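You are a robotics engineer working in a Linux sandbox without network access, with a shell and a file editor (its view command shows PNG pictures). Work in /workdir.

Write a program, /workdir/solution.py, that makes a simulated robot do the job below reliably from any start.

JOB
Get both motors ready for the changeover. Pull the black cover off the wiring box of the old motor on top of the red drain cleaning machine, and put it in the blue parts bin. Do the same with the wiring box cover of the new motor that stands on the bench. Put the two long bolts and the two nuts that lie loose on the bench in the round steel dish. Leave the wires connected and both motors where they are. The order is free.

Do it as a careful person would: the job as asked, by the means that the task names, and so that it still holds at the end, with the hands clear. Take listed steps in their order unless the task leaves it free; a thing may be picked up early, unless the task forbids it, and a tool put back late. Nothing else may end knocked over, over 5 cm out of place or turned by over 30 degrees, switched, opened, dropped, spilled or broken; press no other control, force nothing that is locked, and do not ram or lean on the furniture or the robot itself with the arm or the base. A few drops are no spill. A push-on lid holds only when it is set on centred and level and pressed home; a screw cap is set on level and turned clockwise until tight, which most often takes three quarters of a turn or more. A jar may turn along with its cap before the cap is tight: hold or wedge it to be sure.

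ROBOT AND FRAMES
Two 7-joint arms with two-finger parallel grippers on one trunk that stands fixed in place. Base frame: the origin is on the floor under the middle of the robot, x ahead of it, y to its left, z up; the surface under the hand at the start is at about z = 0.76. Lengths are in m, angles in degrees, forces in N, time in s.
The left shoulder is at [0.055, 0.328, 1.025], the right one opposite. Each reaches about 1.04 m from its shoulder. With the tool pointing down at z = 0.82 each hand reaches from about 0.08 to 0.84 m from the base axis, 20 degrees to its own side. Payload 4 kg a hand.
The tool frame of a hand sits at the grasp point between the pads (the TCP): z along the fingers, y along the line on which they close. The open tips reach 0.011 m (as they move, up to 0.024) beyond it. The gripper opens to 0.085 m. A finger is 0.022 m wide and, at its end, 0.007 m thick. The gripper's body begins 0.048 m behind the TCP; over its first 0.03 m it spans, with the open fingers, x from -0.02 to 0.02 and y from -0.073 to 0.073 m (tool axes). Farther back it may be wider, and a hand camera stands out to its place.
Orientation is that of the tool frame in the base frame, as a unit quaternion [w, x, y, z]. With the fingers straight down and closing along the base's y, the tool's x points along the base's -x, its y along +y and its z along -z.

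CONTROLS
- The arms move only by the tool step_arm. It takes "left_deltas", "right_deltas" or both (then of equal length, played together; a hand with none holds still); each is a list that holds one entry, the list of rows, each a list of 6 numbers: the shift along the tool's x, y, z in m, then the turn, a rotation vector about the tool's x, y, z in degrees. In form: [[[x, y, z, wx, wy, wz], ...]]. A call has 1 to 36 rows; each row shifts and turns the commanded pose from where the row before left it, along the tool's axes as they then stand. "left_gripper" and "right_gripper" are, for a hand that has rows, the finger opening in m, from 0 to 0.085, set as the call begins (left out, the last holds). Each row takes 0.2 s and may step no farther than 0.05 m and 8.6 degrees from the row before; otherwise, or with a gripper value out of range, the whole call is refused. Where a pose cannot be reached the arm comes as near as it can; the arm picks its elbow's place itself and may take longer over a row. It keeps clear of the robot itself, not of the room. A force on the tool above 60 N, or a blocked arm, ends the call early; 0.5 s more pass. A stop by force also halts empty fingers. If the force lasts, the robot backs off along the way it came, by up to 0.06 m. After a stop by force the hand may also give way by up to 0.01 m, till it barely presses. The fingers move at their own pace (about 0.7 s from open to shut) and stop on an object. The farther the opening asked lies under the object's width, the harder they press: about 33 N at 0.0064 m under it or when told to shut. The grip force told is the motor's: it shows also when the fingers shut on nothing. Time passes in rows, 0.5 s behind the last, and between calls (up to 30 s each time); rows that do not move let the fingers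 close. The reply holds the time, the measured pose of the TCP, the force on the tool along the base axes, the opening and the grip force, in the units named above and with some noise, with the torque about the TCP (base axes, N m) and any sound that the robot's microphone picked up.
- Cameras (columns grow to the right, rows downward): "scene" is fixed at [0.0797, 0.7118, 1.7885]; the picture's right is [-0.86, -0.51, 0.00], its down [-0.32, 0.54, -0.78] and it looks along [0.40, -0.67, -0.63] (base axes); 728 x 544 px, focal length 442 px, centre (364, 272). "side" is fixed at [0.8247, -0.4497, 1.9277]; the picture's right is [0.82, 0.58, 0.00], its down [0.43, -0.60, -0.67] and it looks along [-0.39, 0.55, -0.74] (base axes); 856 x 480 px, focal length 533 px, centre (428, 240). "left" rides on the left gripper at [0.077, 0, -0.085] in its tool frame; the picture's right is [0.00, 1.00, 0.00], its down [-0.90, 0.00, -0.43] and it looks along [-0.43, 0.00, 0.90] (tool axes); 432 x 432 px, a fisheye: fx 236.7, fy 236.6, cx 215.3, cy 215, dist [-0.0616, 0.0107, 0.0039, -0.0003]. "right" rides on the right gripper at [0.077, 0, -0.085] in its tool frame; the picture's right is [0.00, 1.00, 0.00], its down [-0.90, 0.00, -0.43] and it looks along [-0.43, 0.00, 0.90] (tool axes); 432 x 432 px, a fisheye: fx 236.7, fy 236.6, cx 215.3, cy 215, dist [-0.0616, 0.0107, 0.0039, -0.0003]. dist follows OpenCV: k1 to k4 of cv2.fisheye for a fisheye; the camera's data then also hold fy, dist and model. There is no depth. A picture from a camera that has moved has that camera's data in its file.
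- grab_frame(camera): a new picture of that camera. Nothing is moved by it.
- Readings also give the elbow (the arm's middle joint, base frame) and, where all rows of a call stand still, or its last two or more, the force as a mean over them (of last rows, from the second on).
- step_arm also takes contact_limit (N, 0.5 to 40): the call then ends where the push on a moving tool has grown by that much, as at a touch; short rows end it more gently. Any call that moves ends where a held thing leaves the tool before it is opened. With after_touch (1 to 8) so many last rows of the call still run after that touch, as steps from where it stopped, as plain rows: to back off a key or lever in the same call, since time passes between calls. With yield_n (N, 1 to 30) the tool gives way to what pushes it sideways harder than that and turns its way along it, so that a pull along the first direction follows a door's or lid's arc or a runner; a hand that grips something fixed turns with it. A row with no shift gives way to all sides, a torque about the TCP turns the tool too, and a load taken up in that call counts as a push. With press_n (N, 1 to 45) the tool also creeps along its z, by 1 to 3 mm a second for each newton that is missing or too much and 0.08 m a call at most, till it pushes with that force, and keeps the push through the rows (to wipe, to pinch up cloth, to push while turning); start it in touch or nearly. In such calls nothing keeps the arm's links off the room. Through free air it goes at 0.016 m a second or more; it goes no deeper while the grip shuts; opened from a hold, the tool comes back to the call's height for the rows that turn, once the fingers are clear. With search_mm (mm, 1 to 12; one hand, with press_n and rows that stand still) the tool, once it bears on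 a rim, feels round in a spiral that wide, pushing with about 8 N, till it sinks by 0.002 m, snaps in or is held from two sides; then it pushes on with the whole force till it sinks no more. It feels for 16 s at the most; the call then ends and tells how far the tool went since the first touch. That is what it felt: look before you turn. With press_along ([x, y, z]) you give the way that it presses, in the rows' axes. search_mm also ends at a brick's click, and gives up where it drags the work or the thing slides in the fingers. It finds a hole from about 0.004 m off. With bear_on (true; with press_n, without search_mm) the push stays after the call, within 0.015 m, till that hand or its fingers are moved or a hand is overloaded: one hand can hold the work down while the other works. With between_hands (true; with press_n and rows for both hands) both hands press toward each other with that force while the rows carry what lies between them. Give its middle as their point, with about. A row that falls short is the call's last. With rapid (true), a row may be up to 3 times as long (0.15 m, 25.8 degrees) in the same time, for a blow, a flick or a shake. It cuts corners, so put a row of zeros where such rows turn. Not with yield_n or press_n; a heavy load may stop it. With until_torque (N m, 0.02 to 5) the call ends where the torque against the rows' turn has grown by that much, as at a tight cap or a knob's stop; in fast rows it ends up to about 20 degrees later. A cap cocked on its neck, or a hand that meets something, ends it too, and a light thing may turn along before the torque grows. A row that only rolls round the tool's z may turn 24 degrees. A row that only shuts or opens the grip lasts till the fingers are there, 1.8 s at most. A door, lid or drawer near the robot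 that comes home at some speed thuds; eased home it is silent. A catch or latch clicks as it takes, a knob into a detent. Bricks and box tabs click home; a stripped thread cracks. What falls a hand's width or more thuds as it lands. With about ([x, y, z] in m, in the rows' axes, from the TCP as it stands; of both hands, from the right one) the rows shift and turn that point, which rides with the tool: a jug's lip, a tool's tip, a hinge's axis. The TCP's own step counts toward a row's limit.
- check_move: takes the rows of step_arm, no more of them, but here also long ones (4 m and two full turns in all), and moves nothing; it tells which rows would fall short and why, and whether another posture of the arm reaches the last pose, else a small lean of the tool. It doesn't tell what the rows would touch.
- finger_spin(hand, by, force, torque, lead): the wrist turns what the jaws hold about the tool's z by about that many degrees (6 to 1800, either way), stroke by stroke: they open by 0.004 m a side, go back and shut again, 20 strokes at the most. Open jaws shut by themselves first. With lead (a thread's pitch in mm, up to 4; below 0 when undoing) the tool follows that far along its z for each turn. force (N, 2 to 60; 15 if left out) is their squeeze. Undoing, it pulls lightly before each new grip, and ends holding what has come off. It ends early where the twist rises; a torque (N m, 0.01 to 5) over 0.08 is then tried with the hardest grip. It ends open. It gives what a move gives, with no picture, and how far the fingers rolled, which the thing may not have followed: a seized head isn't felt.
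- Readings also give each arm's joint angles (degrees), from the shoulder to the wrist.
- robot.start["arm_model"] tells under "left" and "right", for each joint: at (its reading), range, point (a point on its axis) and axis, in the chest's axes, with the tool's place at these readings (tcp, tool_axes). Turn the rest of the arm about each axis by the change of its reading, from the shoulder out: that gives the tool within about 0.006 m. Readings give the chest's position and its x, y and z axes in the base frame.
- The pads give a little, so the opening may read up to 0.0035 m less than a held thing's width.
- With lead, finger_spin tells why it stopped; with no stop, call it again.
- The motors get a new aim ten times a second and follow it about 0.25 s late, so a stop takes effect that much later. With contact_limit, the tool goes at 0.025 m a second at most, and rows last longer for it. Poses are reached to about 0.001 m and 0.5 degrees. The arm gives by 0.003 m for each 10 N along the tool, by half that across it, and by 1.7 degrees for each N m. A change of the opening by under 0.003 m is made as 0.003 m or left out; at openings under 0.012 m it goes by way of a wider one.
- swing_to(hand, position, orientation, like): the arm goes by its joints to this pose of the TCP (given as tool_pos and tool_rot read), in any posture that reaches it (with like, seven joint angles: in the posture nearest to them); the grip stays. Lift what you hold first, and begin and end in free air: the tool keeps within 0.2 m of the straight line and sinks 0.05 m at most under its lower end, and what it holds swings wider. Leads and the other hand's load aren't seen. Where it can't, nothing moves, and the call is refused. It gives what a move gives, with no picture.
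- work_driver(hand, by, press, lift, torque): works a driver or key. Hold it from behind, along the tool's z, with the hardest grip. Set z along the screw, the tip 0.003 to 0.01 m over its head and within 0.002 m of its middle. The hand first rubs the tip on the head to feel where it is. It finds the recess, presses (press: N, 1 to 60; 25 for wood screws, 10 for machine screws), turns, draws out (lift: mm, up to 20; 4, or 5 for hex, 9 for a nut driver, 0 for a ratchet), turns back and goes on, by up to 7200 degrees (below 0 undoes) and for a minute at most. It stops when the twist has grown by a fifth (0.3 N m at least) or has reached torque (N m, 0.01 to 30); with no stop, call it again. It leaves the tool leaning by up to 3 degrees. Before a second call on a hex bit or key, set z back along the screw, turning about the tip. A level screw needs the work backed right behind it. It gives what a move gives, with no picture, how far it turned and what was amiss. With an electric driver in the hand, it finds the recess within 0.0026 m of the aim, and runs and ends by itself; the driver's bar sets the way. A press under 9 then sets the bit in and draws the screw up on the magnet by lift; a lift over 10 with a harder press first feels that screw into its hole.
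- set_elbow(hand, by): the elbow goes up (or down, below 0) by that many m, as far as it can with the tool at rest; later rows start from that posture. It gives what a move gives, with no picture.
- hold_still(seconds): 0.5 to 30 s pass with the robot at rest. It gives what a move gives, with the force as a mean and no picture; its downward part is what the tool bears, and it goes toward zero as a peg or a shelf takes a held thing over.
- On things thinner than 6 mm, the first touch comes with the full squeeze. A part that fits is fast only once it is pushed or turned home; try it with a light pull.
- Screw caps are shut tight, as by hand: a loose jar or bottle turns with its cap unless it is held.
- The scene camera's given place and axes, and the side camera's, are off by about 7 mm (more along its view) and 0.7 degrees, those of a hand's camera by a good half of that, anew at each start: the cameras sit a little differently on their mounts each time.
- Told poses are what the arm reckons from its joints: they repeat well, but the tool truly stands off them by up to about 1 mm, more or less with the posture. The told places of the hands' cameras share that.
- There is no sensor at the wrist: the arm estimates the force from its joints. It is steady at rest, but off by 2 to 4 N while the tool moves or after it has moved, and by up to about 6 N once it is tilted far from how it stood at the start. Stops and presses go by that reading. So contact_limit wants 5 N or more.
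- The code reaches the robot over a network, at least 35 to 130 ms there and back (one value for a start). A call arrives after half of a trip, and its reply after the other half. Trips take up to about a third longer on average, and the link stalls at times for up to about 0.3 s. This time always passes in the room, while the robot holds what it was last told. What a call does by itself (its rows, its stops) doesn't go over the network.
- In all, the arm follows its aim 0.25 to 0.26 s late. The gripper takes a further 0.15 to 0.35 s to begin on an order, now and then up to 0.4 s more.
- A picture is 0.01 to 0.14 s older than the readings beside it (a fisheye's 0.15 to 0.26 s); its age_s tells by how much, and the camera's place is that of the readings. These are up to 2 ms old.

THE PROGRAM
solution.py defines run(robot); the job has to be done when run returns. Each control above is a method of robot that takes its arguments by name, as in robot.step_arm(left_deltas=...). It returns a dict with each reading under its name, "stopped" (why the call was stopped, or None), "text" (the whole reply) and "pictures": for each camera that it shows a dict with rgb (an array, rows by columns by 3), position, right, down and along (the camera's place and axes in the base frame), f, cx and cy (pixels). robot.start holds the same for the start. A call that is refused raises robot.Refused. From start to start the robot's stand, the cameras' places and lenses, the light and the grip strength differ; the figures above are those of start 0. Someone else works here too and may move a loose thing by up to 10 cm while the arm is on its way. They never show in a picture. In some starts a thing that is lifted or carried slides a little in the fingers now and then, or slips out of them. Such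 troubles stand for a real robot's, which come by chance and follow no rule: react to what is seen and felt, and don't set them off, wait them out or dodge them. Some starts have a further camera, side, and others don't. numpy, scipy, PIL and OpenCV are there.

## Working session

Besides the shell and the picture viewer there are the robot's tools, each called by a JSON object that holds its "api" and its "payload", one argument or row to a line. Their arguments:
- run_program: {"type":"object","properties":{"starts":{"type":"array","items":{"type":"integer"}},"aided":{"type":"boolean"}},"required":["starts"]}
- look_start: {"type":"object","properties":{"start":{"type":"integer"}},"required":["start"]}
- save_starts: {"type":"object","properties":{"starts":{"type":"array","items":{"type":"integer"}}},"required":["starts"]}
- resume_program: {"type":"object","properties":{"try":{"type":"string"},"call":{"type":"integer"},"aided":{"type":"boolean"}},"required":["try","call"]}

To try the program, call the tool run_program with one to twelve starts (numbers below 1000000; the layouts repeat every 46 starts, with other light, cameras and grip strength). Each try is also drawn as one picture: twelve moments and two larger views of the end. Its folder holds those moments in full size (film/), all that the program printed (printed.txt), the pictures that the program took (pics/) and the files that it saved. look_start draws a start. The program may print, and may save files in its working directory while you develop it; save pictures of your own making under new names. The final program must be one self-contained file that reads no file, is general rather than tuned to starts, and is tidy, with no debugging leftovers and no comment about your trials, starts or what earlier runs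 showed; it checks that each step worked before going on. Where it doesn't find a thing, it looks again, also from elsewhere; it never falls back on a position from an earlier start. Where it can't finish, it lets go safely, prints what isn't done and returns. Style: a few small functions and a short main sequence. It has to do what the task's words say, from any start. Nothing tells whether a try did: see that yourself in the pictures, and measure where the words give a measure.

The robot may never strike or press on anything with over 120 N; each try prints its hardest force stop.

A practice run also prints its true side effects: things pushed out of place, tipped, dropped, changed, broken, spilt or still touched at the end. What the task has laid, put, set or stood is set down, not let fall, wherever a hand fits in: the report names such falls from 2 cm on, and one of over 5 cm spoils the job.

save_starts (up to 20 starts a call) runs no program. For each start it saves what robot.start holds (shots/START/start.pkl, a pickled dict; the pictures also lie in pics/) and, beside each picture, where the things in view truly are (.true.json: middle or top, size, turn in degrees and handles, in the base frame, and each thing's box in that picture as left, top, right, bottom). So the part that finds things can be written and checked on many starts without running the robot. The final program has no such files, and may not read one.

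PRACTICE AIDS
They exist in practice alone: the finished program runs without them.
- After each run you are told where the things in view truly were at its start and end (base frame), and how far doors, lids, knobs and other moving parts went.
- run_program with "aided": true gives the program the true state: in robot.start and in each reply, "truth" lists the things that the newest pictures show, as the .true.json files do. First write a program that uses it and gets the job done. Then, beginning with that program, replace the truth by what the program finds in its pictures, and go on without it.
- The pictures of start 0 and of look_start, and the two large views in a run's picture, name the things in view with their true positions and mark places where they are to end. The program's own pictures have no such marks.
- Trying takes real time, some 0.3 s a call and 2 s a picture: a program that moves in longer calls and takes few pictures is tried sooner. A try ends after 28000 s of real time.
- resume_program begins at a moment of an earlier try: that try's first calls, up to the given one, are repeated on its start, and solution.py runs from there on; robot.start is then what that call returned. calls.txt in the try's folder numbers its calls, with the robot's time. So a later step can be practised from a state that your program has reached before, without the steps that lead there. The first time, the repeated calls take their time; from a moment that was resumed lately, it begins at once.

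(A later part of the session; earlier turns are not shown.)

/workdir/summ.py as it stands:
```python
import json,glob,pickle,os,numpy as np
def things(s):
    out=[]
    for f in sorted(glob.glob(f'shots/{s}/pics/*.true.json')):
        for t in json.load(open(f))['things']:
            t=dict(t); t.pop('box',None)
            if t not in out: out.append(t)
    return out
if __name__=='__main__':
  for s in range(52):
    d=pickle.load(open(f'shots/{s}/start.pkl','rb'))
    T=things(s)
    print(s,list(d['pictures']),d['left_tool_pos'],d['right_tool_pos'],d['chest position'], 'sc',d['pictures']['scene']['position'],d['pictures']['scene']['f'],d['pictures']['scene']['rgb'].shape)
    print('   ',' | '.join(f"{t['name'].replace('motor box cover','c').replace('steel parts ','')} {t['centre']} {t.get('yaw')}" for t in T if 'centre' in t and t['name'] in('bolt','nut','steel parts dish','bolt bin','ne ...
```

```bash
cd /workdir; cat dev/see.py
```

```text
"""Takes both wiring box covers to the parts bin, and the loose bolts and nuts to the dish."""
import itertools
from collections import namedtuple

import cv2
import numpy as np
from scipy import ndimage
from scipy.spatial.transform import Rotation

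BENCH = 0.76
X, Y, Z = np.eye(3)
OPEN = 0.085
SHOULDER, REACH = np.array([0.055, 0.328, 1.025]), 0.85  # of the left arm, with its fingers down

Pose = namedtuple("Pose", "pos rot")
Thing = namedtuple("Thing", "kind x y yaw")


# ---------------------------------------------------------------- geometry

def unit(v):
    v = np.asarray(v, float)
    return v / (np.linalg.norm(v, axis=-1, keepdims=True) + 1e-12)


def turn(axis, degrees):
    return Rotation.from_rotvec(np.multiply.outer(np.radians(degrees), axis)).as_matrix()


def angle_between(a, b):
    return np.degrees(Rotation.from_matrix(a.T @ b).magnitude())


def carried(pose, points):
    """Points given in the pose's own frame, in the base frame."""
    return pose.pos + np.asarray(points) @ pose.rot.T


def compose(outer, inner):
    return Pose(carried(outer, inner.pos), outer.rot @ inner.rot)


def inverse(pose):
    return Pose(-pose.pos @ pose.rot, pose.rot.T)


def shifted(pose, by):
    return Pose(pose.pos + by, pose.rot)


def on_bench(places):
    return np.c_[places[:, :2], np.full(len(places), BENCH)]


def standing(thing):
    return Pose(np.array([thing.x, thing.y, BENCH]), turn(Z, thing.yaw))


def block(low, high, count=2):
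    """A grid of points that fills a box."""
    return np.array(list(itertools.product(*np.linspace(low, high, count).T)))


def outline(*corners, count=8):
    """Points along a polyline, each with the line's direction there."""
    corners = np.array(corners, float)
    share = (np.arange(count)[:, None] + 0.5) / count
    return np.concatenate([np.stack([a + share * (b - a), np.tile(unit(b - a), (count, 1))], 1)
                           for a, b in zip(corners, corners[1:])])


def arc(centre, u, v, degrees):
    return outline(*(centre + np.outer(np.cos(np.radians(degrees)), u) + np.outer(np.sin(np.radians(degrees)), v)),
                   count=1)


def moved(edges, pos, rot):
    """An outline at one pose or at each of many."""
    out = (edges.reshape(-1, 3) @ np.swapaxes(rot, -1, -2)).reshape(rot.shape[:-2] + edges.shape)
    out[..., 0, :] += pos[..., None, :]
    return out


def meets(eye, lines, boxes):
    """Which sight lines meet any of the boxes; x, y and z run along the first of three axes."""
    eye, per_metre, met = np.float32(eye), np.ascontiguousarray(1 / (lines + 1e-9), np.float32), False
    for low, high in np.float32(boxes)[..., None, None]:
        a, b = (low - eye) * per_metre, (high - eye) * per_metre
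        met = met | (np.minimum(a, b).max(0, initial=0) < np.maximum(a, b).min(0))
    return met


def best_fit(score, guess, spread, tries=1200, rounds=9):
    """Coarse-to-fine random search; score(candidates, scale) gets a scale that falls from 1."""
    rng = np.random.default_rng(0)
    best = np.atleast_2d(np.array(guess, float))
    for scale in 0.55 ** np.arange(rounds):
        seeds = best[rng.integers(len(best), size=tries)]
        batch = np.vstack([best, seeds + rng.uniform(-1, 1, seeds.shape) * spread * scale])
        marks = score(batch, scale)
        best = batch[np.argsort(-marks)[:max(6, int(40 * scale))]]
    return best[0], marks.max()


# ---------------------------------------------------------------- shapes, each in its own frame

# A cover's x runs along its length, its y across it and its z out of its face, where its origin is.
COVER_HALF = np.array([0.0595, 0.04, 0.0])
COVER_DEPTH = 0.007
CORNERS = np.array([[1, 1, 0], [1, -1, 0], [-1, -1, 0], [-1, 1, 0], [1, 1, 0]])
COVER_EDGES = outline(*(COVER_HALF - [0.001, 0.0015, 0]) * CORNERS, count=24)
COVER_FACE = np.concatenate([outline(*(COVER_HALF - inset) * CORNERS) for inset in (0.005, 0.008, 0.011, 0.015)])
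COVER_LEAN = turn(Y, 12) @ np.column_stack([Y, -Z, -X])
COVER_ON_MOTOR = Pose(np.array([0.0, 0.0, 0.103]), COVER_LEAN)
COVER_ON_MACHINE = Pose(np.array([0.0, 0.0, 0.501]), turn(X, 13) @ COVER_LEAN)
TUBE_RADIUS = 0.014
MACHINE_TUBES = np.concatenate([
    outline([-0.038, 0.2, 0.018], [-0.038, -0.18, 0.018], count=24),
    outline([-0.038, -0.2, 0.06], [-0.038, -0.148, 0.555], count=24),
    outline([-0.038, -0.1, 0.37], [-0.038, 0.09, 0.414], count=24),
    outline([-0.02, 0.168, 0.018], [0.112, 0.168, 0.018], [0.114, 0.132, 0.24], count=12)])

BIN_FLOOR = 0.004
DISH_RADIUS, DISH_RIM, DISH_FLOOR = 0.059, 0.034, 0.011
DISH_EDGES = arc([0, 0, DISH_RIM], DISH_RADIUS * X, DISH_RADIUS * Y, np.arange(0, 361, 6))

# Each thing as boxes, given by their lowest and highest corner.
BOXES = {"bin": [([-0.118, 0.068, 0], [0.117, 0.076, 0.125]), ([-0.118, -0.076, 0], [0.117, -0.068, 0.125]),
                 ([0.107, -0.075, 0], [0.117, 0.075, 0.125]), ([-0.114, -0.075, 0], [-0.108, 0.075, 0.066]),
                 ([-0.113, -0.072, 0], [0.113, 0.072, BIN_FLOOR])],
         "motor": [([0.003, -0.057, 0.1], [0.06, 0.057, 0.137]), ([-0.005, -0.057, 0.064], [0.05, 0.057, 0.1]),
                   ([0.097, -0.14, 0.06], [0.127, -0.085, 0.09])]
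         + [([0.112 - x, -0.084, 0.075 - z], [0.112 + x, 0.086, 0.075 + z])
            for x, z in ((0.07, 0.022), (0.052, 0.052), (0.022, 0.07))],
         "machine": [([-0.055, -0.22, 0], [0.3, 0.21, 0.58]), ([-0.09, -0.32, 0], [0, -0.1, 0.4])],
         "dish": [([-x, -y, 0], [x, y, DISH_RIM]) for x, y in ((0.06, 0.022), (0.022, 0.06), (0.046, 0.046))],
         "cover": [(-COVER_HALF, COVER_HALF + COVER_DEPTH * Z)],
         "bolt": [([-0.029, -0.01, 0], [0.029, 0.01, 0.017])],
         "nut": [([-0.009, -0.009, 0], [0.009, 0.009, 0.008])]}


def flank(inside, outside, along):
    """Three points on a part's edge and three on the bench beside them."""
    return [[np.add(point, share * np.array(along)) for share in (-1, 0, 1)] for point in (inside, outside)]


PART_SHAPES = {
    "bolt": np.array([flank([x, s * 0.0015, 0.009], [x, s * 0.011, 0.009], 0.005 * X)
                      for x in (-0.02, -0.007, 0.007, 0.02) for s in (-1, 1)]
                     + [flank([s * 0.025, 0, 0.009], [s * 0.037, 0, 0.009], 0.0015 * Y) for s in (-1, 1)]),
    "nut": np.array([flank([0.006, 0, 0.006], [0.014, 0, 0.004], 0.002 * Y) @ turn(Z, a) for a in range(0, 360, 45)])}


def room(points, things):
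    """The least room between any of the points and any of the things, taken as solid down to the bench."""
    gaps = [1.0]
    for thing in things:
        local = carried(inverse(standing(thing)), points)
        gaps += [np.maximum([*low[:2], -1] - local, local - high).max(1).min()
                 for low, high in BOXES[thing.kind] if high[2] > BIN_FLOOR]
    return min(gaps)


def tip_reach(width):
    """How far the finger tips stand beyond the TCP at an opening."""
    return np.sqrt(0.057 ** 2 - (width / 2 - 0.005) ** 2) - 0.033


def hand_blocks(width):
    """The gripper, wrist and camera as boxes in the tool frame."""
    half, tip = width / 2, tip_reach(width)
    return [([-0.011, half, tip - 0.038], [0.011, half + 0.011, tip]),
            ([-0.011, -half - 0.011, tip - 0.038], [0.011, -half, tip]),
            ([-0.02, half - 0.004, tip - 0.06], [0.02, half + 0.033, tip - 0.036]),
            ([-0.02, -half - 0.033, tip - 0.06], [0.02, -half + 0.004, tip - 0.036]),
            ([-0.02, -0.074, -0.09], [0.02, 0.074, -0.044]),
            ([-0.038, -0.038, -0.3], [0.038, 0.038, -0.095]),
            ([-0.052, -0.018, -0.115], [-0.03, 0.018, -0.08]),
            ([0.035, -0.008, -0.12], [0.068, 0.008, -0.1]),
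            ([0.066, -0.016, -0.108], [0.092, 0.016, -0.081]),
            ([0.035, -0.046, -0.168], [0.072, 0.046, -0.138])]


# ---------------------------------------------------------------- seeing

def sample(image, at):
    flat = at.reshape(-1, at.shape[-2], 2).astype(np.float32)
    return cv2.remap(image, flat, None, cv2.INTER_LINEAR).reshape(at.shape[:-1] + image.shape[2:])


def seen_mean(values, seen):
    """The mean of what can be seen, marked down where that is little."""
    return (values * seen).sum(-1) / (0.85 * seen.sum(-1) + 0.15 * seen.shape[-1])


def ramp(value, low, high):
    return np.clip((value - low) / (high - low), 0, 1).astype(np.float32)


class View:
    """A hand camera's picture, with what each pixel is like and where it looks."""

    def __init__(self, picture, tool, width, mount, held=None):
        self.cam, self.tool = picture, tool
        self.axes = np.array([picture["right"], picture["down"], picture["along"]], float)
        self.eye = picture["position"] + tool.rot @ mount
        log = np.log(cv2.GaussianBlur(picture["rgb"].astype(np.float32), (0, 0), 0.6) + 10)
        self.light, self.warm = log.mean(2), log[..., 0] - log[..., 2]
        rows, cols = np.indices(self.light.shape)
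        u, v = (cols - picture["cx"]) / picture["f"], (rows - picture["cy"]) / picture["fy"]
        off_axis = np.interp(np.hypot(u, v), self.bent(np.linspace(0, 1.5, 100)), np.linspace(0, 1.5, 100))
        self.sight = unit(np.dstack([u, v, np.hypot(u, v) / np.tan(off_axis + 1e-9) + 1e-9])) @ self.axes
        self.free = self.free_of_hand = np.float32(np.hypot(u, v) < 1) * ~self.shows(tool, hand_blocks(width)[:5], 0.002)
        if held is not None:
            self.free = self.free * ~self.shows(compose(tool, held), BOXES["cover"], 0.008)
        self.red = ramp(log[..., 0] - log[..., 1], 0.45, 0.7) * self.free
        self.blue = ramp(-self.warm, 0.1, 0.5) * ramp(log[..., 2] - log[..., 1], 0.1, 0.3) * self.free
        plain = (self.free > 0) & (self.red == 0)
        self.wood_warm = np.percentile(self.warm[plain], 80)
        wood_light = np.median(self.light[plain & (self.warm > 0.8 * self.wood_warm)])
        self.wood = ramp(self.warm / self.wood_warm, 0.4, 0.75) * (1 - self.red) * self.free
        self.dark = ramp(wood_light - self.light, 0.55, 0.95) * (1 - self.blue) * (1 - self.red) * self.free
        self.metal = (1 - self.wood) * (1 - self.blue) * (1 - self.red) * (1 - self.dark) * self.free

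    def shows(self, pose, boxes, margin):
        """The mask of the pixels that look at boxes given in a pose's frame."""
        eye = carried(inverse(pose), self.eye)[:, None, None]
        return meets(eye, np.moveaxis(self.sight @ pose.rot, 2, 0), np.add(boxes, [[-margin], [margin]]))

    def without(self, things):
        """The mask of the pixels that show neither the hand nor any of the things."""
        free = self.free
        for thing in things:
            free = free * ~self.shows(standing(thing), BOXES[thing.kind], 0.013 if thing.kind == "motor" else 0.004)
        return free

    def bent(self, angle):
        return angle * np.polyval([*self.cam["dist"][::-1], 1], angle ** 2)

    def pixels(self, points):
        x, y, z = np.moveaxis((points - self.eye) @ self.axes.T, -1, 0)
        r = np.hypot(x, y) + 1e-9
        k = self.bent(np.minimum(np.arctan2(r, z), 1.5)) / r
        return np.stack([self.cam["cx"] + self.cam["f"] * k * x, self.cam["cy"] + self.cam["fy"] * k * y], -1)

    def sides(self, edges, gap):
        """The pixels to the left and to the right of each edge point."""
        at = self.pixels(edges[..., 0, :])
        across = gap * unit(self.pixels(edges[..., 0, :] + 1e-3 * edges[..., 1, :]) - at)[..., ::-1] * [-1, 1]
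        return at - across, at + across

    def steps(self, image, edges, gap, free=None):
        """The image's step across each edge point, from its left to its right, and whether that can be seen."""
        left, right = self.sides(edges, gap)
        free = self.free if free is None else free
        return sample(image, right) - sample(image, left), sample(free, left) * sample(free, right)

    def plan(self, height, cell):
        """A grid of level points below the camera, and where each is in the picture."""
        span = 1.5 * (self.eye[2] - BENCH - height)
        xs, ys = (np.arange(c - span, c + span, cell) for c in self.eye[:2])
        points = np.stack(np.broadcast_arrays(xs[:, None], ys, BENCH + height), -1)
        return points, self.pixels(points)


def camera_offset(view):
    """How far the camera truly sits from its told place, judged by the open finger pads."""
    edges, signs = [], []
    for s in (-1, 1):
        strip = [[0.0097, s * y, z] for y, z in ((0.0505, -0.003), (0.0505, -0.0253), (0.045, -0.0253), (0.045, 0.0097))]
        rim = [[0.0097, s * 0.0505, 0.0097], [0.0097, s * 0.0425, 0.0097], [-0.0097, s * 0.0425, 0.0097],
               [-0.0097, s * 0.0425, -0.008]]
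        edges += [outline(*strip), outline(*rim)]
        signs += [s] * 48
    edges = np.concatenate(edges)

    def score(offsets, scale):
        at = moved(edges, view.tool.pos - offsets @ view.tool.rot.T, np.tile(view.tool.rot, (len(offsets), 1, 1)))
        return np.tanh(view.steps(view.light, at, max(1, 4 * scale))[0] * signs / 0.7).mean(1)

    return best_fit(score, np.zeros(3), 0.01)[0]


def disc(radius):
    rows, cols = np.indices((2 * radius + 1,) * 2) - radius
    return np.uint8(np.hypot(rows, cols) <= radius)


def fit_boxes(view, kind, inside, outside):
    """Fits a thing so that the sight lines through one mask meet its boxes and those through the other pass by."""
    rng, picked = np.random.default_rng(0), []
    for own, other in ((inside, outside), (outside, inside)):
        weight = (own / (5 + ndimage.distance_transform_edt(~other)) ** 2).ravel() + 1e-12
        picked.append(rng.choice(own.size, 200, p=weight / weight.sum()))
    lines = view.sight.reshape(-1, 3)[np.concatenate(picked)]

    def score(poses, scale):
        rot = turn(Z, poses[:, 2])
        met = meets(((view.eye - on_bench(poses))[:, None] @ rot).T, (lines @ rot).T, BOXES[kind])
        return (met.T == (np.arange(400) < 200)).mean(1)

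    middle, line = np.mean(BOXES[kind], (0, 1)), view.sight[inside].mean(0)
    guess = view.eye + line * (BENCH + middle[2] - view.eye[2]) / line[2] - middle
    pose, mark = best_fit(score, [*guess[:2], 0], [0.06, 0.06, 90], tries=900, rounds=10)
    return Thing(kind, *pose), mark


def find_silhouette(view, things, kind, core, body, least):
    """The best fit of a thing to the wide patches of its main colour that no other thing accounts for."""
    free = view.without(thing for thing in things if thing.kind != kind) * (view.sight[..., 2] < -0.5)
    core, body = (cv2.morphologyEx(np.uint8(colour * free > 0.5), cv2.MORPH_OPEN, disc(4)) for colour in (core, body))
    wood = (view.wood > 0.6) & (view.dark < 0.3)
    labels, count = ndimage.label(core)
    fits = []
    for patch in (labels == i + 1 for i in range(count) if (labels == i + 1).sum() > 1000):
        away = ndimage.distance_transform_edt(~patch)
        if wood[(away > 0) & (away < 12) & (view.free > 0)].mean() > 0.2:
            thing, mark = fit_boxes(view, kind, (body > 0) & (away < 0.4 * np.sqrt(patch.sum())), wood)
            tops = np.concatenate([block([*low[:2], high[2]], high) for low, high in BOXES[kind]])
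            seen = sample(view.free, view.pixels(carried(standing(thing), tops))).mean()
            note(kind, np.array(thing[1:]), mark, seen)
            if mark > least and seen > 0.75:
                fits.append((mark, thing))
    return max(fits)[1] if fits else None


def find_bin(view, things):
    return find_silhouette(view, things, "bin", view.blue, view.blue, 0.9)


def find_motor(view, things):
    return find_silhouette(view, things, "motor", view.dark, view.dark + view.metal, 0.8)


def find_cover(view, things):
    return find_silhouette(view, things, "cover", view.dark, view.dark, 0.85)


def find_machine(view, things):
    soft = {}

    def score(poses, scale):
        red = soft.setdefault(scale, cv2.GaussianBlur(view.red, (0, 0), max(1.5, 14 * scale)))
        tubes = moved(MACHINE_TUBES, on_bench(poses), turn(Z, poses[:, 2]))
        middle = tubes[..., 0, :]
        aside = (1.5 + 4 * scale) * TUBE_RADIUS * unit(np.cross(middle - view.eye, tubes[..., 1, :]))
        on, left, right = (sample(red, view.pixels(middle + s * aside)) for s in (0, -1, 1))
        return (on - (left ** 2 + right ** 2) / 2).mean(1)

    pose, mark = best_fit(score, [0.75, 0.1, 0], [0.25, 0.4, 30], tries=2000, rounds=11)
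    note("machine", pose, mark)
    return Thing("machine", *pose) if mark > 0.4 else None


def fit_cover(view, guess, spread):
    """Fits a crisp outline round a plain face; spread is in the cover's frame, three shifts and three turns."""
    layers = {}
    for blur in (1, 2, 3):
        soft = cv2.GaussianBlur(np.float32(view.cam["rgb"]), (0, 0), blur)
        slope = np.sqrt(np.sum(np.square(np.gradient(soft, axis=(0, 1))), (0, 3)))
        steepest = cv2.dilate(slope, disc(int(1.5 * blur + 1))) + 3 / blur
        layers[blur] = soft, steepest, slope / steepest

    def poses(changes):
        turns = Rotation.from_rotvec(changes[..., 3:], degrees=True).as_matrix()
        return Pose(carried(guess, changes[..., :3]), guess.rot @ turns)

    def score(changes, scale):
        soft, steepest, crisp = layers[max(1, round(3 * scale ** 0.7))]
        left, right = view.sides(moved(COVER_EDGES, *poses(changes)), 0.5)
        step = np.linalg.norm(sample(soft, right) - sample(soft, left), axis=-1) / (sample(steepest, left) + 1e-6)
        face = view.pixels(moved(COVER_FACE, *poses(changes))[..., 0, :])
        return (seen_mean(np.minimum(step, 1) ** 2, sample(view.free_of_hand, left))
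                - seen_mean(sample(crisp, face) ** 2, sample(view.free_of_hand, face)))

    change, mark = best_fit(score, np.zeros(6), np.array(spread), tries=1500, rounds=10)
    note("cover", change, mark)
    return poses(change), mark


def find_dish(view, things):
    points, at = view.plan(DISH_RIM, 0.004)
    free = sample(view.free, at)

    def share(image, kernel):
        total, seen = (cv2.filter2D(values, -1, kernel / kernel.sum()) for values in (sample(image, at), free))
        return total / (0.85 * seen + 0.15)

    match = share(view.metal + 0.5 * view.dark, disc(13)) * share(view.wood, disc(20) - np.pad(disc(16), 4))

    def score(places, scale):
        edges = moved(DISH_EDGES, on_bench(places), np.tile(np.eye(3), (len(places), 1, 1)))
        step, seen = view.steps(view.warm, edges, max(1.2, 5 * scale))
        return seen_mean(np.tanh(2 * step / view.wood_warm), seen)

    place, mark = best_fit(score, points.reshape(-1, 3)[match.argmax(), :2], 0.015, tries=300)
    note("dish", place, (round(float(mark), 2), round(float(match.max()), 2)))
    return Thing("dish", *place, 0.0) if mark > 0.42 and match.max() > 0.5 else None


def find_parts(view, things):
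    """The bolts and nuts that lie on the bench."""
    free = view.without(things)
    points, at = view.plan(0.007, 0.002)
    warm = sample(view.warm, at)
    ground = cv2.medianBlur(np.uint8(np.clip(warm, 0, 1.2) * 200), 25) / np.float32(200)
    pale = cv2.GaussianBlur((ground - warm) * sample(free * (1 - view.dark - view.blue), at), (0, 0), 2)
    peaks = (pale == cv2.dilate(pale, disc(5))) & (pale > 0.2 * ground) & (ground > 0.3 * view.wood_warm)
    peaks &= np.linalg.norm(points - SHOULDER, axis=2) < REACH
    found = []
    for place in points[peaks][np.argsort(-pale[peaks])[:24], :2]:
        if room(on_bench(place[None]), found) > 0.004:
            found += fit_part(view, free, "bolt", place) or fit_part(view, free, "nut", place)
    return found


def fit_part(view, free, kind, place):
    """Fits a part near a place, by how much less warm it is than the wood on each of its open sides."""
    shape = PART_SHAPES[kind]
    layers = np.dstack([view.warm, 1 - view.dark - view.blue, free, view.free - free])

    def contrasts(poses):
        points = shape.reshape(-1, 3) @ turn(Z, poses[:, 2]).transpose(0, 2, 1)
        values = sample(layers, view.pixels(points + on_bench(poses)[:, None]))
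        (warm, ground), (steel, lit), (seen, bare), (_, hidden) = \
            values.reshape(-1, *shape.shape[:3], 4).mean(3).transpose(3, 2, 0, 1)
        contrast = np.minimum((ground * np.minimum(1, 2 * lit) - warm) / np.maximum(ground, 0.4 * view.wood_warm), 1)
        return np.where(hidden > 0.3, 0.45, contrast * bare) * seen * np.minimum(1, 1.5 * steel.mean(1, keepdims=True))

    def score(poses, scale):
        contrast = contrasts(poses)
        return contrast.mean(1) + 0.5 * contrast.min(1)

    reach = shape[:, 0, :, 0].max()
    pose, _ = best_fit(score, [*place, 0], [reach, reach, 180], tries=int(5e4 * reach), rounds=8)
    contrast = contrasts(pose[None])[0]
    note(kind, pose, contrast.round(2))
    there = room(on_bench(place[None]), [Thing(kind, *pose)]) < 0.004
    return [Thing(kind, *pose)] if there and contrast.mean() > 0.55 and contrast.min() > 0.4 else []
```

```bash
cd /workdir; cat dev/act.py
```

```text
FINDERS = {"machine": find_machine, "bin": find_bin, "dish": find_dish, "motor": find_motor, "cover": find_cover}


# ---------------------------------------------------------------- moving

CLEAR = 0.26  # the height over the bench at which the hand passes over all but the machine
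HOVER = 0.06  # the height over a pose from which the hand goes straight down to it


class Trouble(Exception):
    """A step that did not work out."""


def aim(pos, along, camera_side):
    """The tool pose with the fingers along one direction and the camera toward another."""
    z = unit(along)
    x = unit(camera_side - z * (z @ camera_side))
    return Pose(np.array(pos, float), np.column_stack([x, np.cross(z, x), z]))


def downward(pos, heading, lean=0):
    """Fingers down, camera toward the heading; a lean tips the wrist away from the camera's side."""
    side = turn(Z, heading) @ X
    return aim(pos, side * np.tan(np.radians(lean)) - Z, side)


def at_height(pose, height):
    return Pose(np.array([*pose.pos[:2], BENCH + height]), pose.rot)


def resting(pose, points, height):
    """The pose raised or lowered so that the lowest of the points that ride with it is at a height."""
    return shifted(pose, (BENCH + height - carried(pose, points)[:, 2].min()) * Z)


def way(start, goals, wrist, step, swing):
    """Poses in small steps through the goals, rolling the way that the last joint has room for."""
    poses = [start]
    for goal in goals:
        pos, rot = poses[-1]
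        change = Rotation.from_matrix(rot.T @ goal.rot).as_quat()
        roll = np.degrees(2 * np.arctan2(change[2], change[3]))
        roll = min(roll + np.array([-720, -360, 0, 360, 720]), key=lambda r: abs(r) / 4 + abs(wrist + r))
        lean = Rotation.from_matrix(rot.T @ goal.rot @ turn(Z, -roll)).as_rotvec(degrees=True)
        count = int(max(np.linalg.norm(goal.pos - pos) / step, np.hypot(roll, np.linalg.norm(lean)) / swing)) + 1
        poses += [Pose(pos + t * (goal.pos - pos), rot @ turn(lean, t) @ turn(Z, t * roll))
                  for t in np.arange(1, count + 1) / count]
        wrist += roll
    return poses


def rows_of(poses):
    changes = (compose(inverse(a), b) for a, b in zip(poses, poses[1:]))
    return [[*pos.tolist(), *Rotation.from_matrix(rot).as_rotvec(degrees=True).tolist()] for pos, rot in changes]


def filled(*boxes):
    """Points that fill boxes closely enough to find a thin wall in them."""
    grids = ([np.linspace(a, b, int((b - a) / 0.009) + 2) for a, b in zip(*box)] for box in boxes)
    return np.concatenate([np.stack(np.meshgrid(*axes), -1).reshape(-1, 3) for axes in grids])


class Hand:
    """One arm with its gripper and camera; every move is checked."""

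    def __init__(self, robot, side):
        self.robot, self.side, self.readings = robot, side, dict(robot.start)
        self.asked, self.cover, self.offsets = OPEN, None, []

    def call(self, control, **arguments):
        try:
            self.readings.update(control(**arguments))
        except self.robot.Refused as refusal:
            raise Trouble(f"refused: {refusal}") from None
        return self.readings["stopped"]

    def read(self, name):
        return self.readings[f"{self.side}_{name}"]

    @property
    def pose(self):
        w, x, y, z = self.read("tool_rot")
        return Pose(np.array(self.read("tool_pos")), Rotation.from_quat([x, y, z, w]).as_matrix())

    @property
    def holding(self):
        return self.read("width") > self.asked + 0.004

    def points(self, width):
        """Points that fill the hand and the cover that it holds."""
        held = [] if self.cover is None else [carried(self.cover, filled((-COVER_HALF - COVER_DEPTH * Z, COVER_HALF)))]
        return np.concatenate([filled(*hand_blocks(width)), *held])

    def way(self, goals, step=0.04, swing=8):
        return way(self.pose, goals, self.read("joint angles")[6], step, swing)

    def reaches(self, *goals):
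        rows = rows_of(self.way(goals, 0.2, 45))
        return "every row is in reach" in self.robot.check_move(**{f"{self.side}_deltas": [rows]})["text"]

    def play(self, rows, **options):
        for first in range(0, len(rows), 36):
            if self.call(self.robot.step_arm, **{f"{self.side}_deltas": [rows[first:first + 36]]}, **options):
                break
        return self.readings["stopped"]

    def go(self, *goals, step=0.04, within=0.006):
        stopped = self.play(rows_of(self.way(goals, step)))
        miss = np.linalg.norm(self.pose.pos - goals[-1].pos)
        if stopped or miss > within or angle_between(self.pose.rot, goals[-1].rot) > 500 * within:
            raise Trouble(stopped or "a move fell short")

    def feel(self, goal, force=6):
        """Goes slowly till something holds it up; tells how far it is from the goal."""
        self.play(rows_of(self.way([goal], 0.005)), contact_limit=force)
        return np.linalg.norm(self.pose.pos - goal.pos)

    def grip(self, width):
        self.asked = width
        self.play([[0] * 6] * 4, **{f"{self.side}_gripper": width})

    def release(self):
        self.grip(min(OPEN, self.read("width") + 0.008))
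        self.cover = None

    def look(self):
        self.call(self.robot.hold_still, seconds=0.5)
        self.call(self.robot.grab_frame, camera=self.side)
        seen = self.readings["pictures"][self.side], self.pose, self.read("width")
        if len(self.offsets) < 7 and self.asked == OPEN and self.pose.pos[2] > BENCH + CLEAR:
            self.offsets.append(camera_offset(View(*seen, np.zeros(3))))
        return View(*seen, np.median(self.offsets, 0), self.cover)

    def swing(self, goal, like):
        x, y, z, w = Rotation.from_matrix(goal.rot).as_quat().tolist()
        self.call(self.robot.swing_to, hand=self.side, position=goal.pos.tolist(), orientation=[w, x, y, z], like=like)


PARKED = downward([0.33, -0.55, 1.15], 180)
HOME = downward([0.37, 0.3, 1.13], 0)
ACROSS = [70, 12, 70, 90, -10, 90, -10]  # joint angles at home from which the left arm reaches far to the right


def rise(hand):
    if hand.pose.pos[2] < BENCH + CLEAR - 0.01:
        hand.go(at_height(hand.pose, CLEAR), within=0.03)


def travel(hand, goal):
    rise(hand)
    hand.go(at_height(goal, max(CLEAR, goal.pos[2] - BENCH)), goal)


def go_home(hand):
    rise(hand)
    hand.go(HOME, within=0.1)
    hand.swing(HOME, ACROSS)


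def hover(hand, goal, obstacles):
    """Goes to just over a pose, keeping as low as the things on the way allow."""
    points, over = hand.points(hand.read("width")), goal.pos[2] - BENCH + HOVER
    for height in np.arange(over, CLEAR, 0.04):
        route = [at_height(hand.pose, height), at_height(goal, height)]
        level = way(route[0], route[1:], hand.read("joint angles")[6], 0.03, 15)
        if hand.pose.pos[2] < BENCH + height + 0.05 and min(room(carried(at, points), obstacles) for at in level) > 0.012:
            return hand.go(*route, at_height(goal, over))
    return travel(hand, at_height(goal, over))


def best_pose(hand, options, width, obstacles, wanted_room):
    """Of the poses that are in reach and clear, the best for room, uprightness and ease of the wrist."""
    points = hand.points(width)

    def cost(pose):
        cramped = max(0, wanted_room - room(carried(pose, points), obstacles))
        ease = pose.rot[0, 0] / 2 - pose.rot[1, 0] / 4 - angle_between(hand.pose.rot, pose.rot) / 400
        return 150 * cramped + 4 * np.hypot(*pose.rot[:2, 2]) - ease

    solid = [thing for thing in obstacles if thing.kind in FINDERS]
    for pose in sorted((pose for pose in options if room(carried(pose, points), solid) > 0), key=cost)[:12]:
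        if hand.reaches(at_height(pose, hand.pose.pos[2] - BENCH), shifted(pose, HOVER * Z), pose):
            return pose
    raise Trouble("the hand cannot get there")


def tried(name, step, *arguments):
    """What a step gives, or True; None if it did not work out."""
    try:
        return step(*arguments) or True
    except Trouble as trouble:
        print(f"{name}: {trouble}")
        return None


def let_go(hand, things):
    """Ends with the hand open and raised; what it still holds is first set down on a clear spot."""
    if hand.holding:
        rise(hand)
        spots = [downward([x, y, BENCH + 0.02], -90) for x in (0.38, 0.44, 0.5) for y in np.arange(-0.15, 0.2, 0.05)]
        spot = best_pose(hand, spots, hand.read("width"), things.values(), 0.06)
        hover(hand, spot, things.values())
        hand.feel(at_height(spot, 0))
        hand.release()
    hand.cover = None
    rise(hand)
    hand.grip(OPEN)


def deliver(hand, things, name, put, *arguments):
    """Keeps at putting the held thing in its place for as long as it is held; tells whether it got there."""
    done = any(hand.holding and tried(name, put, hand, things, *arguments) for _ in range(4))
    tried(name, let_go, hand, things)
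    return done


# ---------------------------------------------------------------- looking round

BENCH_LOOKOUTS = [downward([x, y, 1.05], -90, 25) for x in (0.42, 0.34) for y in (0.1, -0.18, 0.3)]
MACHINE_LOOKOUTS = [aim(pos, along, Y) for pos, along in (([0.43, 0.2, 1.17], [1, 0.2, -0.7]),
                                                          ([0.44, 0.27, 1.27], [1, 0, -0.5]),
                                                          ([0.42, 0.08, 1.2], [1, 0.1, -0.7]))]


def apart(a, b):
    return np.hypot(a.x - b.x, a.y - b.y)


def spot(view, things, kind):
    """Notes where a thing is, if the view shows it."""
    thing = FINDERS[kind](view, things.values())
    if thing:
        things[kind] = thing
    return thing


def search(hand, things, kind):
    """Looks for a thing from one lookout after the other, the most promising first."""
    lookouts = MACHINE_LOOKOUTS if kind == "machine" else BENCH_LOOKOUTS
    if kind in things and kind != "machine":
        lookouts = sorted(lookouts, key=lambda at: np.linalg.norm(carried(at, 0.1 * X)[:2] - things[kind][1:3]))
    for lookout in lookouts:
        travel(hand, lookout)
        if spot(hand.look(), things, kind):
            return things[kind]
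    raise Trouble(f"no {kind} is to be seen")


def survey(hand, things, lookout):
    """Looks from a lookout, noting where the bin, the dish and the new motor stand."""
    travel(hand, lookout)
    view = hand.look()
    for kind in ("bin", "dish", "motor"):
        spot(view, things, kind)
    return view


def look_round(hand, things):
    search(hand, things, "machine")
    go_home(hand)
    for lookout in BENCH_LOOKOUTS[2::-1]:
        survey(hand, things, lookout)
    for kind in {"bin", "dish", "motor"} - set(things):
        search(hand, things, kind)


# ---------------------------------------------------------------- bolts and nuts

PART_OPEN = 0.036
PART_WIDTH = {"bolt": (0.005, 0.021), "nut": (0.006, 0.021)}
DISH_SPOTS = {"nut": [(0.028, 0), (-0.028, 0)], "bolt": [(0, 0.022), (0, -0.022)]}
FINGER_TIPS = filled(*hand_blocks(0.01)[:2])
HEADINGS = range(-135, 91, 45)


def loose_parts(hand, things, failures):
    """The parts in sight from the first lookout that shows any, leaving out those that failed three times."""
    for lookout in BENCH_LOOKOUTS:
        parts = [(sum(apart(part, failed) < 0.015 for failed in failures), part.kind == "bolt", part)
                 for part in find_parts(survey(hand, things, lookout), things.values())]
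        if parts and min(parts)[0] < 3:
            return [part for *_, part in sorted(parts)]
    return []


def grasp_for(hand, part, obstacles):
    headings, shifts = ((part.yaw, part.yaw + 180), (0, 0.012, -0.012)) if part.kind == "bolt" else (HEADINGS, [0])
    options = [downward(carried(standing(part), [shift, 0, 0.005]), heading, lean)
               for shift in shifts for heading in headings for lean in (0, 15, -15, 30, -30)]
    options = [resting(shifted(pose, -0.018 * pose.rot[:, 2]), FINGER_TIPS, 0.0015) for pose in options]
    return best_pose(hand, options, PART_OPEN, obstacles, 0.02)


def pick_part(hand, things, part, others):
    """Grips a part after checking from close by where it lies now; tells what it is and where it lay."""
    for _ in range(4):
        hover(hand, grasp_for(hand, part, [*things.values(), *others]), things.values())
        seen = sorted(find_parts(hand.look(), things.values()), key=lambda found: apart(found, part))
        if not seen:
            raise Trouble("it is no longer there")
        before, part = part, seen[0]
        others = [other for other in others + seen if apart(other, part) > 0.015]
        if apart(before, part) < 0.012:
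            break
    hand.grip(PART_OPEN)
    grasp = grasp_for(hand, part, [*things.values(), *others])
    hover(hand, grasp, things.values())
    hand.go(shifted(grasp, 0.02 * Z))
    if hand.feel(grasp) > 0.003:
        raise Trouble("the fingers met something over it")
    hand.grip(0)
    least, most = PART_WIDTH[part.kind]
    if not least < hand.read("width") < most:
        hand.release()
        raise Trouble("the fingers missed it")
    return part.kind, (np.array([part.x, part.y, BENCH + 0.005]) - hand.pose.pos) @ hand.pose.rot * [1, 0, 1]


def put_part(hand, things, middle, place):
    """Sets the held part, whose middle is given in the tool frame, down on a spot in the dish."""
    lean = np.degrees(np.arcsin(hand.pose.rot[2, 0]))
    for _ in range(4):
        dish = things["dish"]
        options = [resting(downward([dish.x, dish.y, 0], heading, lean), FINGER_TIPS, DISH_FLOOR) for heading in HEADINGS]
        over = best_pose(hand, options, 0.03, [thing for thing in things.values() if thing != dish], 0.05)
        level = np.column_stack([unit(np.cross(over.rot[:, 1], -Z)), over.rot[:, 1]])
        hover(hand, shifted(over, level @ [-0.025, 0]), things.values())
        if apart(spot(hand.look(), things, "dish") or search(hand, things, "dish"), dish) < 0.012:
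            break
    place = [*things["dish"][1:3], 0] + level @ place - over.rot @ middle
    goal = resting(Pose(place, over.rot), FINGER_TIPS, DISH_FLOOR - 0.008)
    hover(hand, goal, things.values())
    if not 0.003 < hand.feel(goal) < 0.029 or not hand.holding:
        raise Trouble("the dish's floor was not felt")
    hand.release()
    hand.go(shifted(goal, HOVER * Z))


def stow_parts(hand, things, counts):
    """Takes loose parts to the dish till none is to be seen, and counts those that got there."""
    failures = []
    while len(failures) < 12 and (parts := loose_parts(hand, things, failures)):
        kind, middle = tried(parts[0].kind, pick_part, hand, things, parts[0], parts[1:]) or (parts[0].kind, None)
        if deliver(hand, things, kind, put_part, middle, DISH_SPOTS[kind][counts[kind] % 2]):
            counts[kind] += 1
        else:
            failures.append(parts[0])


# ---------------------------------------------------------------- covers

COVER_GRIP = 0.07
COVER_TIPS = filled(*hand_blocks(0.08)[:2])
Mount = namedtuple("Mount", "holder cover end slants away")
MOUNTS = {"old": Mount("machine", COVER_ON_MACHINE, 1, (12, 20, 5, 28), [-0.1, 0, 0.02]),
          "new": Mount("motor", COVER_ON_MOTOR, -1, (25, 32, 38, 44, 50), [0, 0.04, 0.13])}


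def off_bench(grasp):
    return max(grasp, resting(grasp, COVER_TIPS, 0.0005), key=lambda pose: pose.pos[2])


def cover_grasp(cover, end, slant, place=0.036):
    """The pads on the cover's long sides, at a place toward one end, to which the fingers slant."""
    along, out = end * cover.rot[:, 0], cover.rot[:, 2]
    return off_bench(aim(cover.pos + place * along + 0.0035 * out, along * np.tan(np.radians(slant)) - out, along))


def facing(grasp, cover):
    """The pose short of a grasp from which the whole cover is in view."""
    along = unit(np.cross(cover.rot[:, 2], grasp.rot[:, 1]))
    return shifted(grasp, -0.05 * grasp.rot[:, 2] - max(0, (grasp.pos - cover.pos) @ along + 0.012) * along)


def take_cover(hand, cover, grasp, spread):
    """Fits the cover from close by, grips it and draws it straight off; backs off in any case."""
    held = compose(inverse(grasp), cover)
    for scale in (1, 0.3):
        hand.go(facing(grasp, cover))
        cover, mark = fit_cover(hand.look(), cover, np.multiply(spread, scale))
        grasp = off_bench(compose(cover, inverse(held)))
    if mark < 0.25:
        raise Trouble("no cover is to be seen there")
    for aside in (0, 0.0025, -0.0025):
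        hand.go(shifted(grasp, grasp.rot @ [0, aside, -0.028]))
        if hand.feel(shifted(grasp, aside * grasp.rot[:, 1])) < 0.003:
            hand.grip(COVER_GRIP)
            break
    held, drawn = compose(inverse(hand.pose), cover), shifted(hand.pose, 0.02 * cover.rot[:, 2])
    if hand.holding and hand.read("width") > 0.077 and hand.feel(drawn, 15) < 0.008:
        hand.cover = held
    else:
        hand.grip(OPEN)
        hand.go(drawn)
        raise Trouble("the cover did not come off")


def pull_cover(hand, things, name, pulled):
    mount = MOUNTS[name]
    cover = compose(standing(search(hand, things, mount.holder)), mount.cover)
    for slant in mount.slants:
        grasp = cover_grasp(cover, mount.end, slant)
        entry = shifted(facing(grasp, cover), mount.away)
        if hand.reaches(entry, facing(grasp, cover), grasp):
            break
    else:
        raise Trouble("the cover is out of reach")
    hand.go(entry)
    try:
        take_cover(hand, cover, grasp, [0.02, 0.02, 0.02, 1, 2, 1])
        pulled.add(name)
    finally:
        hand.go(shifted(hand.pose, mount.away), step=0.03, within=0.02)


def pick_cover(hand, things):
    """Picks up a cover that lies on the bench."""
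    lying = search(hand, things, "cover")
    del things["cover"]
    cover = shifted(standing(lying), COVER_DEPTH * Z)
    options = [cover_grasp(cover, end, slant, place)
               for place in (0.036, 0, -0.045) for end in (1, -1) for slant in (6, 18, 30, 42)]
    grasp = best_pose(hand, options, OPEN, things.values(), 0.01)
    travel(hand, facing(grasp, cover))
    take_cover(hand, cover, grasp, [0.012, 0.012, 0.005, 5, 5, 6])


def cover_place(hand, bin_):
    """The pose that lays the held cover as flat on the bin's floor as the walls allow."""
    points = hand.points(OPEN)
    heading = max(bin_.yaw + 90, bin_.yaw - 90, key=lambda h: turn(Z, h)[:, 0] @ hand.pose.rot[:, 0])
    options = []
    for lean in range(-10, 50, 3):
        pose = resting(downward([bin_.x, bin_.y, BENCH], heading, lean), points, BIN_FLOOR)
        pose = shifted(pose, (pose.pos - carried(pose, hand.cover.pos)) * [1, 1, 0])
        options += [shifted(pose, aside * turn(Z, heading)[:, 0]) for aside in np.arange(-0.02, 0.021, 0.002)]
    best = min(options, key=lambda pose: carried(pose, hand.cover.pos)[2]
               + 5 * max(0, 0.007 - room(carried(pose, points), [bin_])))
    note("place", carried(best, hand.cover.pos)[2] - BENCH, room(carried(best, points), [bin_]), np.degrees(np.arcsin(best.rot[2, 0])))
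    return best


def put_cover(hand, things):
    """Lays the held cover in the bin and checks that it is there."""
    heading = np.copysign(90, hand.pose.rot[1, 0])
    for _ in range(4):
        before = things["bin"]
        lookout = downward([before.x, before.y - heading / 1000, BENCH + 0.22], heading, 20)
        travel(hand, lookout)
        view = hand.look()
        fit_cover(view, compose(hand.pose, hand.cover), [0.02, 0.002, 0.005, 1, 10, 1])
        if apart(spot(view, things, "bin") or search(hand, things, "bin"), before) < 0.012:
            break
    goal = cover_place(hand, things["bin"])
    hand.go(at_height(goal, 0.2), shifted(goal, 0.135 * Z))
    if hand.feel(goal) > 0.019 or not hand.holding:
        raise Trouble("the cover did not get to the bin's floor")
    face = carried(compose(hand.pose, hand.cover), block(-COVER_HALF / 2, COVER_HALF / 2, 4))
    hand.release()
    hand.go(at_height(goal, 0.2), lookout)
    view, before = hand.look(), things["bin"]
    if apart(spot(view, things, "bin") or before, before) > 0.03 or sample(view.blue, view.pixels(face)).mean() > 0.4:
        raise Trouble("the cover is not to be seen in the bin")


def stow_cover(hand, things, name):
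    """Gets a cover into the bin, from its box or else from where it fell; tells whether that worked."""
    pulled = set()
    for _ in range(5):
        tried(name, go_home, hand)
        if pulled:
            tried(name, pick_cover, hand, things)
        else:
            tried(name, pull_cover, hand, things, name, pulled)
        if deliver(hand, things, name, put_cover):
            return True
    return False


def run(robot):
    tried("right arm", Hand(robot, "right").go, PARKED)
    hand, things, counts, covers = Hand(robot, "left"), {}, {"bolt": 0, "nut": 0}, []
    if tried("looking round", look_round, hand, things):
        any(tried("parts", stow_parts, hand, things, counts) or not tried("parts", go_home, hand) for _ in range(3))
        covers = [name for name in MOUNTS if stow_cover(hand, things, name)]
    tried("left arm", go_home, hand)
    undone = [f"{2 - count} {kind}(s)" for kind, count in counts.items() if count < 2]
    undone += [f"the {name} motor's cover" for name in MOUNTS if name not in covers]
    print("Not put away: " + ", ".join(undone) if undone else "All is put away.")
```

```bash
cd /workdir; cat dev/b8.py; cat dev/lg.py; cat dev/show.py; cat dev/ut.py; ls runs; ls runs/013* | head -50
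```

```text
from ut import *
import see as S; use(S)
from multiprocessing import Pool
cv2.setNumThreads(1)
def known(v,f):
    st=int(f.split('start')[1].split('/')[0]); out={}
    for t in v.truth:
        if 'centre' not in t: continue
        c=t['centre']
        if t['name']=='bolt bin': out['bin']=S.Thing('bin',c[0],c[1],t['yaw']+90)
        if t['name']=='steel parts dish': out['dish']=S.Thing('dish',c[0],c[1],0)
        if t['name']=='new motor': out['motor']=S.Thing('motor',c[0]-0.094,c[1]+0.004,t['yaw']+90)
    for l in open(f[:-8]+'log.txt'):
        if 'LOOK p001' in l:
            import re
            m=re.search(r'new cover \[([-\d.]+), ([-\d.]+)',l)
            if m and 'motor' not in out: out['motor']=S.Thing('motor',float(m.group(1)),float(m.group(2)),0)
        if l.startswith('    machine'):
            x,y,a=map(float,l.split('[')[1].split(']')[0].split()); out['machine']=S.Thing('machine',x,y,a); break
    return out
def one(f):
    v=lview(S,f); K=known(v,f); out=[]
    if v.tool.rot[2,2]>-0.85: return out
    for k in sys.argv[2:]:
        NOTES.clear(); t0=time.time()
        r=getattr(S,'find_'+k)(v,[K['machine']])
        m=max([n[2] for n in NOTES],default=0)
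        out.append((k,f,r,np.array(K[k][1:3]) if k in K else np.array([9,9]),m,v.eye,time.time()-t0))
    return out
def files(pat,who):
    fs=[f for f in sorted(glob.glob(f'runs/{pat}*/p[0-9]*.pkl')) if int(f[-7:-4])>2]
    seen=set(); keep=[]
    for f in fs:
        P=load(f); r=P['readings']; key=(f[:-8],tuple(np.round(r['left_tool_pos'],2)),r['left_width']>0.08,str([t['centre'] for t in r.get('truth',[]) if t['name'] in('nut','bolt') and 'pick' in who]))
        if key not in seen and any(w in P['who'] for w in who.split()): keep.append(f); seen.add(key)
    return keep
if __name__=='__main__':
    R=sum(Pool(2).map(one,files(sys.argv[1],'survey search put_cover')),[])
    for k in sys.argv[2:]:
        E=[];miss=[]
        for kk,f,r,t,m,eye,dt in R:
            if kk!=k: continue
            if r is None:
                if np.linalg.norm(eye[:2]-t)<0.16: miss.append((f[9:-4],np.round(m,2).tolist()))
                continue
            e=(np.array(r[1:3])-t)*1000
            if np.abs(e).max()>9: print(k,'BAD',f[9:-4],np.round(r[1:],3),e.round(),np.round(m,2),'dist',round(np.linalg.norm(eye[:2]-r[1:3]),2))
            else: E.append([*e,r.yaw,m,dt])
        E=np.array(E); print(k,len(E),'mean',E.mean(0),'std',E.std(0),'min',E.min(0),'max',E.max(0)); print('  miss',miss)
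import sys,re
# usage: lg.py run [from-time [to-time]] ; compact log view
d=sys.argv[1]; t0=float(sys.argv[2]) if len(sys.argv)>2 else 0; t1=float(sys.argv[3]) if len(sys.argv)>3 else 1e9
import glob
d=glob.glob(f'runs/{d}*')[0]
t=0; last={}
for l in open(d+'/log.txt'):
    l=l.rstrip(); m=re.match(r'([\d.]+) ',l)
    if m: t=float(m.group(1))
    if 'LOOK' in l:
        head,_,rest=l.partition('|'); items=[x.strip() for x in rest.split(';') if x.strip()]
        new=[x for x in items if x not in last]; last.update({x:1 for x in items})
        l=head+'| '+'; '.join(new)
    l=l.replace('play<','').replace('np.float64','').replace('; the commanded pose is now the measured one','').replace(' (left hand)','').replace('the force on the tool changed by as much as was asked','TOUCH')
    if t0<=t<=t1: print(l[:220])
import sys,pickle,cv2,numpy as np
def load(f): return pickle.load(open(f,'rb'))
def sheet(ims,out,cols=3,size=None):
    if size: ims=[cv2.resize(i,(size,int(size*i.shape[0]/i.shape[1])),interpolation=cv2.INTER_CUBIC) for i in ims]
    H=max(i.shape[0] for i in ims); W=max(i.shape[1] for i in ims)
    rows=-(-len(ims)//cols); S=np.zeros((rows*H,cols*W,3),np.uint8)
    for k,i in enumerate(ims):
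        if i.ndim==2: i=np.dstack([i]*3)
        S[k//cols*H:k//cols*H+i.shape[0],k%cols*W:k%cols*W+i.shape[1]]=i
    cv2.imwrite(out,S[:,:,::-1])
def gam(i,g=0.6): return (255*(i/255.)**g).astype(np.uint8)
if __name__=='__main__':
    d=sys.argv[1]; cols=int(sys.argv[2]); size=int(sys.argv[3])
    sheet([gam(load(f'{d}/{n}.pkl')['rgb'],0.7) for n in sys.argv[4:]],'v/a.png',cols,size)
import sys,time,json,glob,pickle; sys.path[:0]=['dev','.']
import numpy as np
from show import *
from summ import things
np.set_printoptions(precision=3,suppress=True,linewidth=170)
NOTES=[]
def use(S):
    S.note=lambda *a: NOTES.append(a)
def startview(S,st,h):
    w,x,y,z=st[h+'_tool_rot']; tool=S.Pose(np.array(st[h+'_tool_pos']),S.Rotation.from_quat([x,y,z,w]).as_matrix())
    m,sc=S.camera_offset(S.View(st['pictures'][h],tool,0.085,np.zeros(3)))
    return S.View(st['pictures'][h],tool,st[h+'_width'],m)
def truth(s,name): return [np.array(t['centre']) for t in things(s) if t['name']==name and 'centre' in t]
import cv2
def draw(v,pts,im=None,k=2,col=(255,255,0),g=0.7):
    if im is None: im=cv2.resize(gam(v.cam['rgb'],g),None,fx=k,fy=k,interpolation=cv2.INTER_CUBIC)
    for uv in v.pixels(pts.reshape(-1,3))*k+(k-1)/2: cv2.circle(im,tuple(uv.round().astype(int)),1,col,-1)
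    return im
def g8(a,k=2): return cv2.resize(np.uint8(np.clip(a,0,1)*255),None,fx=k,fy=k,interpolation=cv2.INTER_NEAREST)
def toolof(S,r,h='left'):
    w,x,y,z=r[h+'_tool_rot']; return S.Pose(np.array(r[h+'_tool_pos']),S.Rotation.from_quat([x,y,z,w]).as_matrix())
def pview(S,f,m=None,held=None):
    P=load(f); r=P['readings']; t=toolof(S,r)
    if m is None: m=S.camera_offset(S.View(P,t,0.085,np.zeros(3)))[0]
    return S.View(P,t,r['left_width'],m,held)
def on(S,x,y,yaw,P):
    s=S.standing(S.Thing('',x,y,yaw)); r=s.rot@P.rot
    return S.Pose(S.carried(s,P.pos),r)
def crop(v,im,pts,k,pad=30,size=520):
    uv=v.pixels(pts.reshape(-1,3))*k; c=(uv.min(0)+uv.max(0))/2; h=np.ptp(uv,axis=0).max()/2+pad*k/2
    M=np.array([[size/(2*h),0,-(c[0]-h)*size/(2*h)],[0,size/(2*h),-(c[1]-h)*size/(2*h)]])
    return cv2.warpAffine(im,M,(size,size),flags=cv2.INTER_AREA)
def lview(S,f):
    P=load(f); r=P['readings']; side='left'
    v=S.View(P,toolof(S,r),r['left_width'],P['mount'],P['held'] and S.Pose(*P['held'])); v.who=P['who']; v.truth=r.get('truth') or []; v.file=f
    return v
def tr(v,name): return [t for t in v.truth if t['name']==name and 'centre' in t]
004_start9
005_start9
006_start9
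007_start9
008_start5
009_start10
010_start0
011_start1
011_start2
011_start3
011_start4
011_start6
011_start7
012_start1
013_start1
013_start12
013_start8
014_start8
runs/013_start1:
calls.txt
film
film.png
log.txt
p001.pkl
p002.pkl
p003.pkl
p004.pkl
p005.pkl
p006.pkl
p007.pkl
p008.pkl
p009.pkl
p010.pkl
p011.pkl
p012.pkl
p013.pkl
p014.pkl
p015.pkl
p016.pkl
p017.pkl
p018.pkl
p019.pkl
p020.pkl
p021.pkl
p022.pkl
p023.pkl
p024.pkl
p025.pkl
p026.pkl
p027.pkl
p028.pkl
p029.pkl
p030.pkl
p031.pkl
p032.pkl
p033.pkl
p034.pkl
p035.pkl
p036.pkl
p037.pkl
p038.pkl
p039.pkl
p040.pkl
pics
printed.txt
solution.py

runs/013_start12:
```

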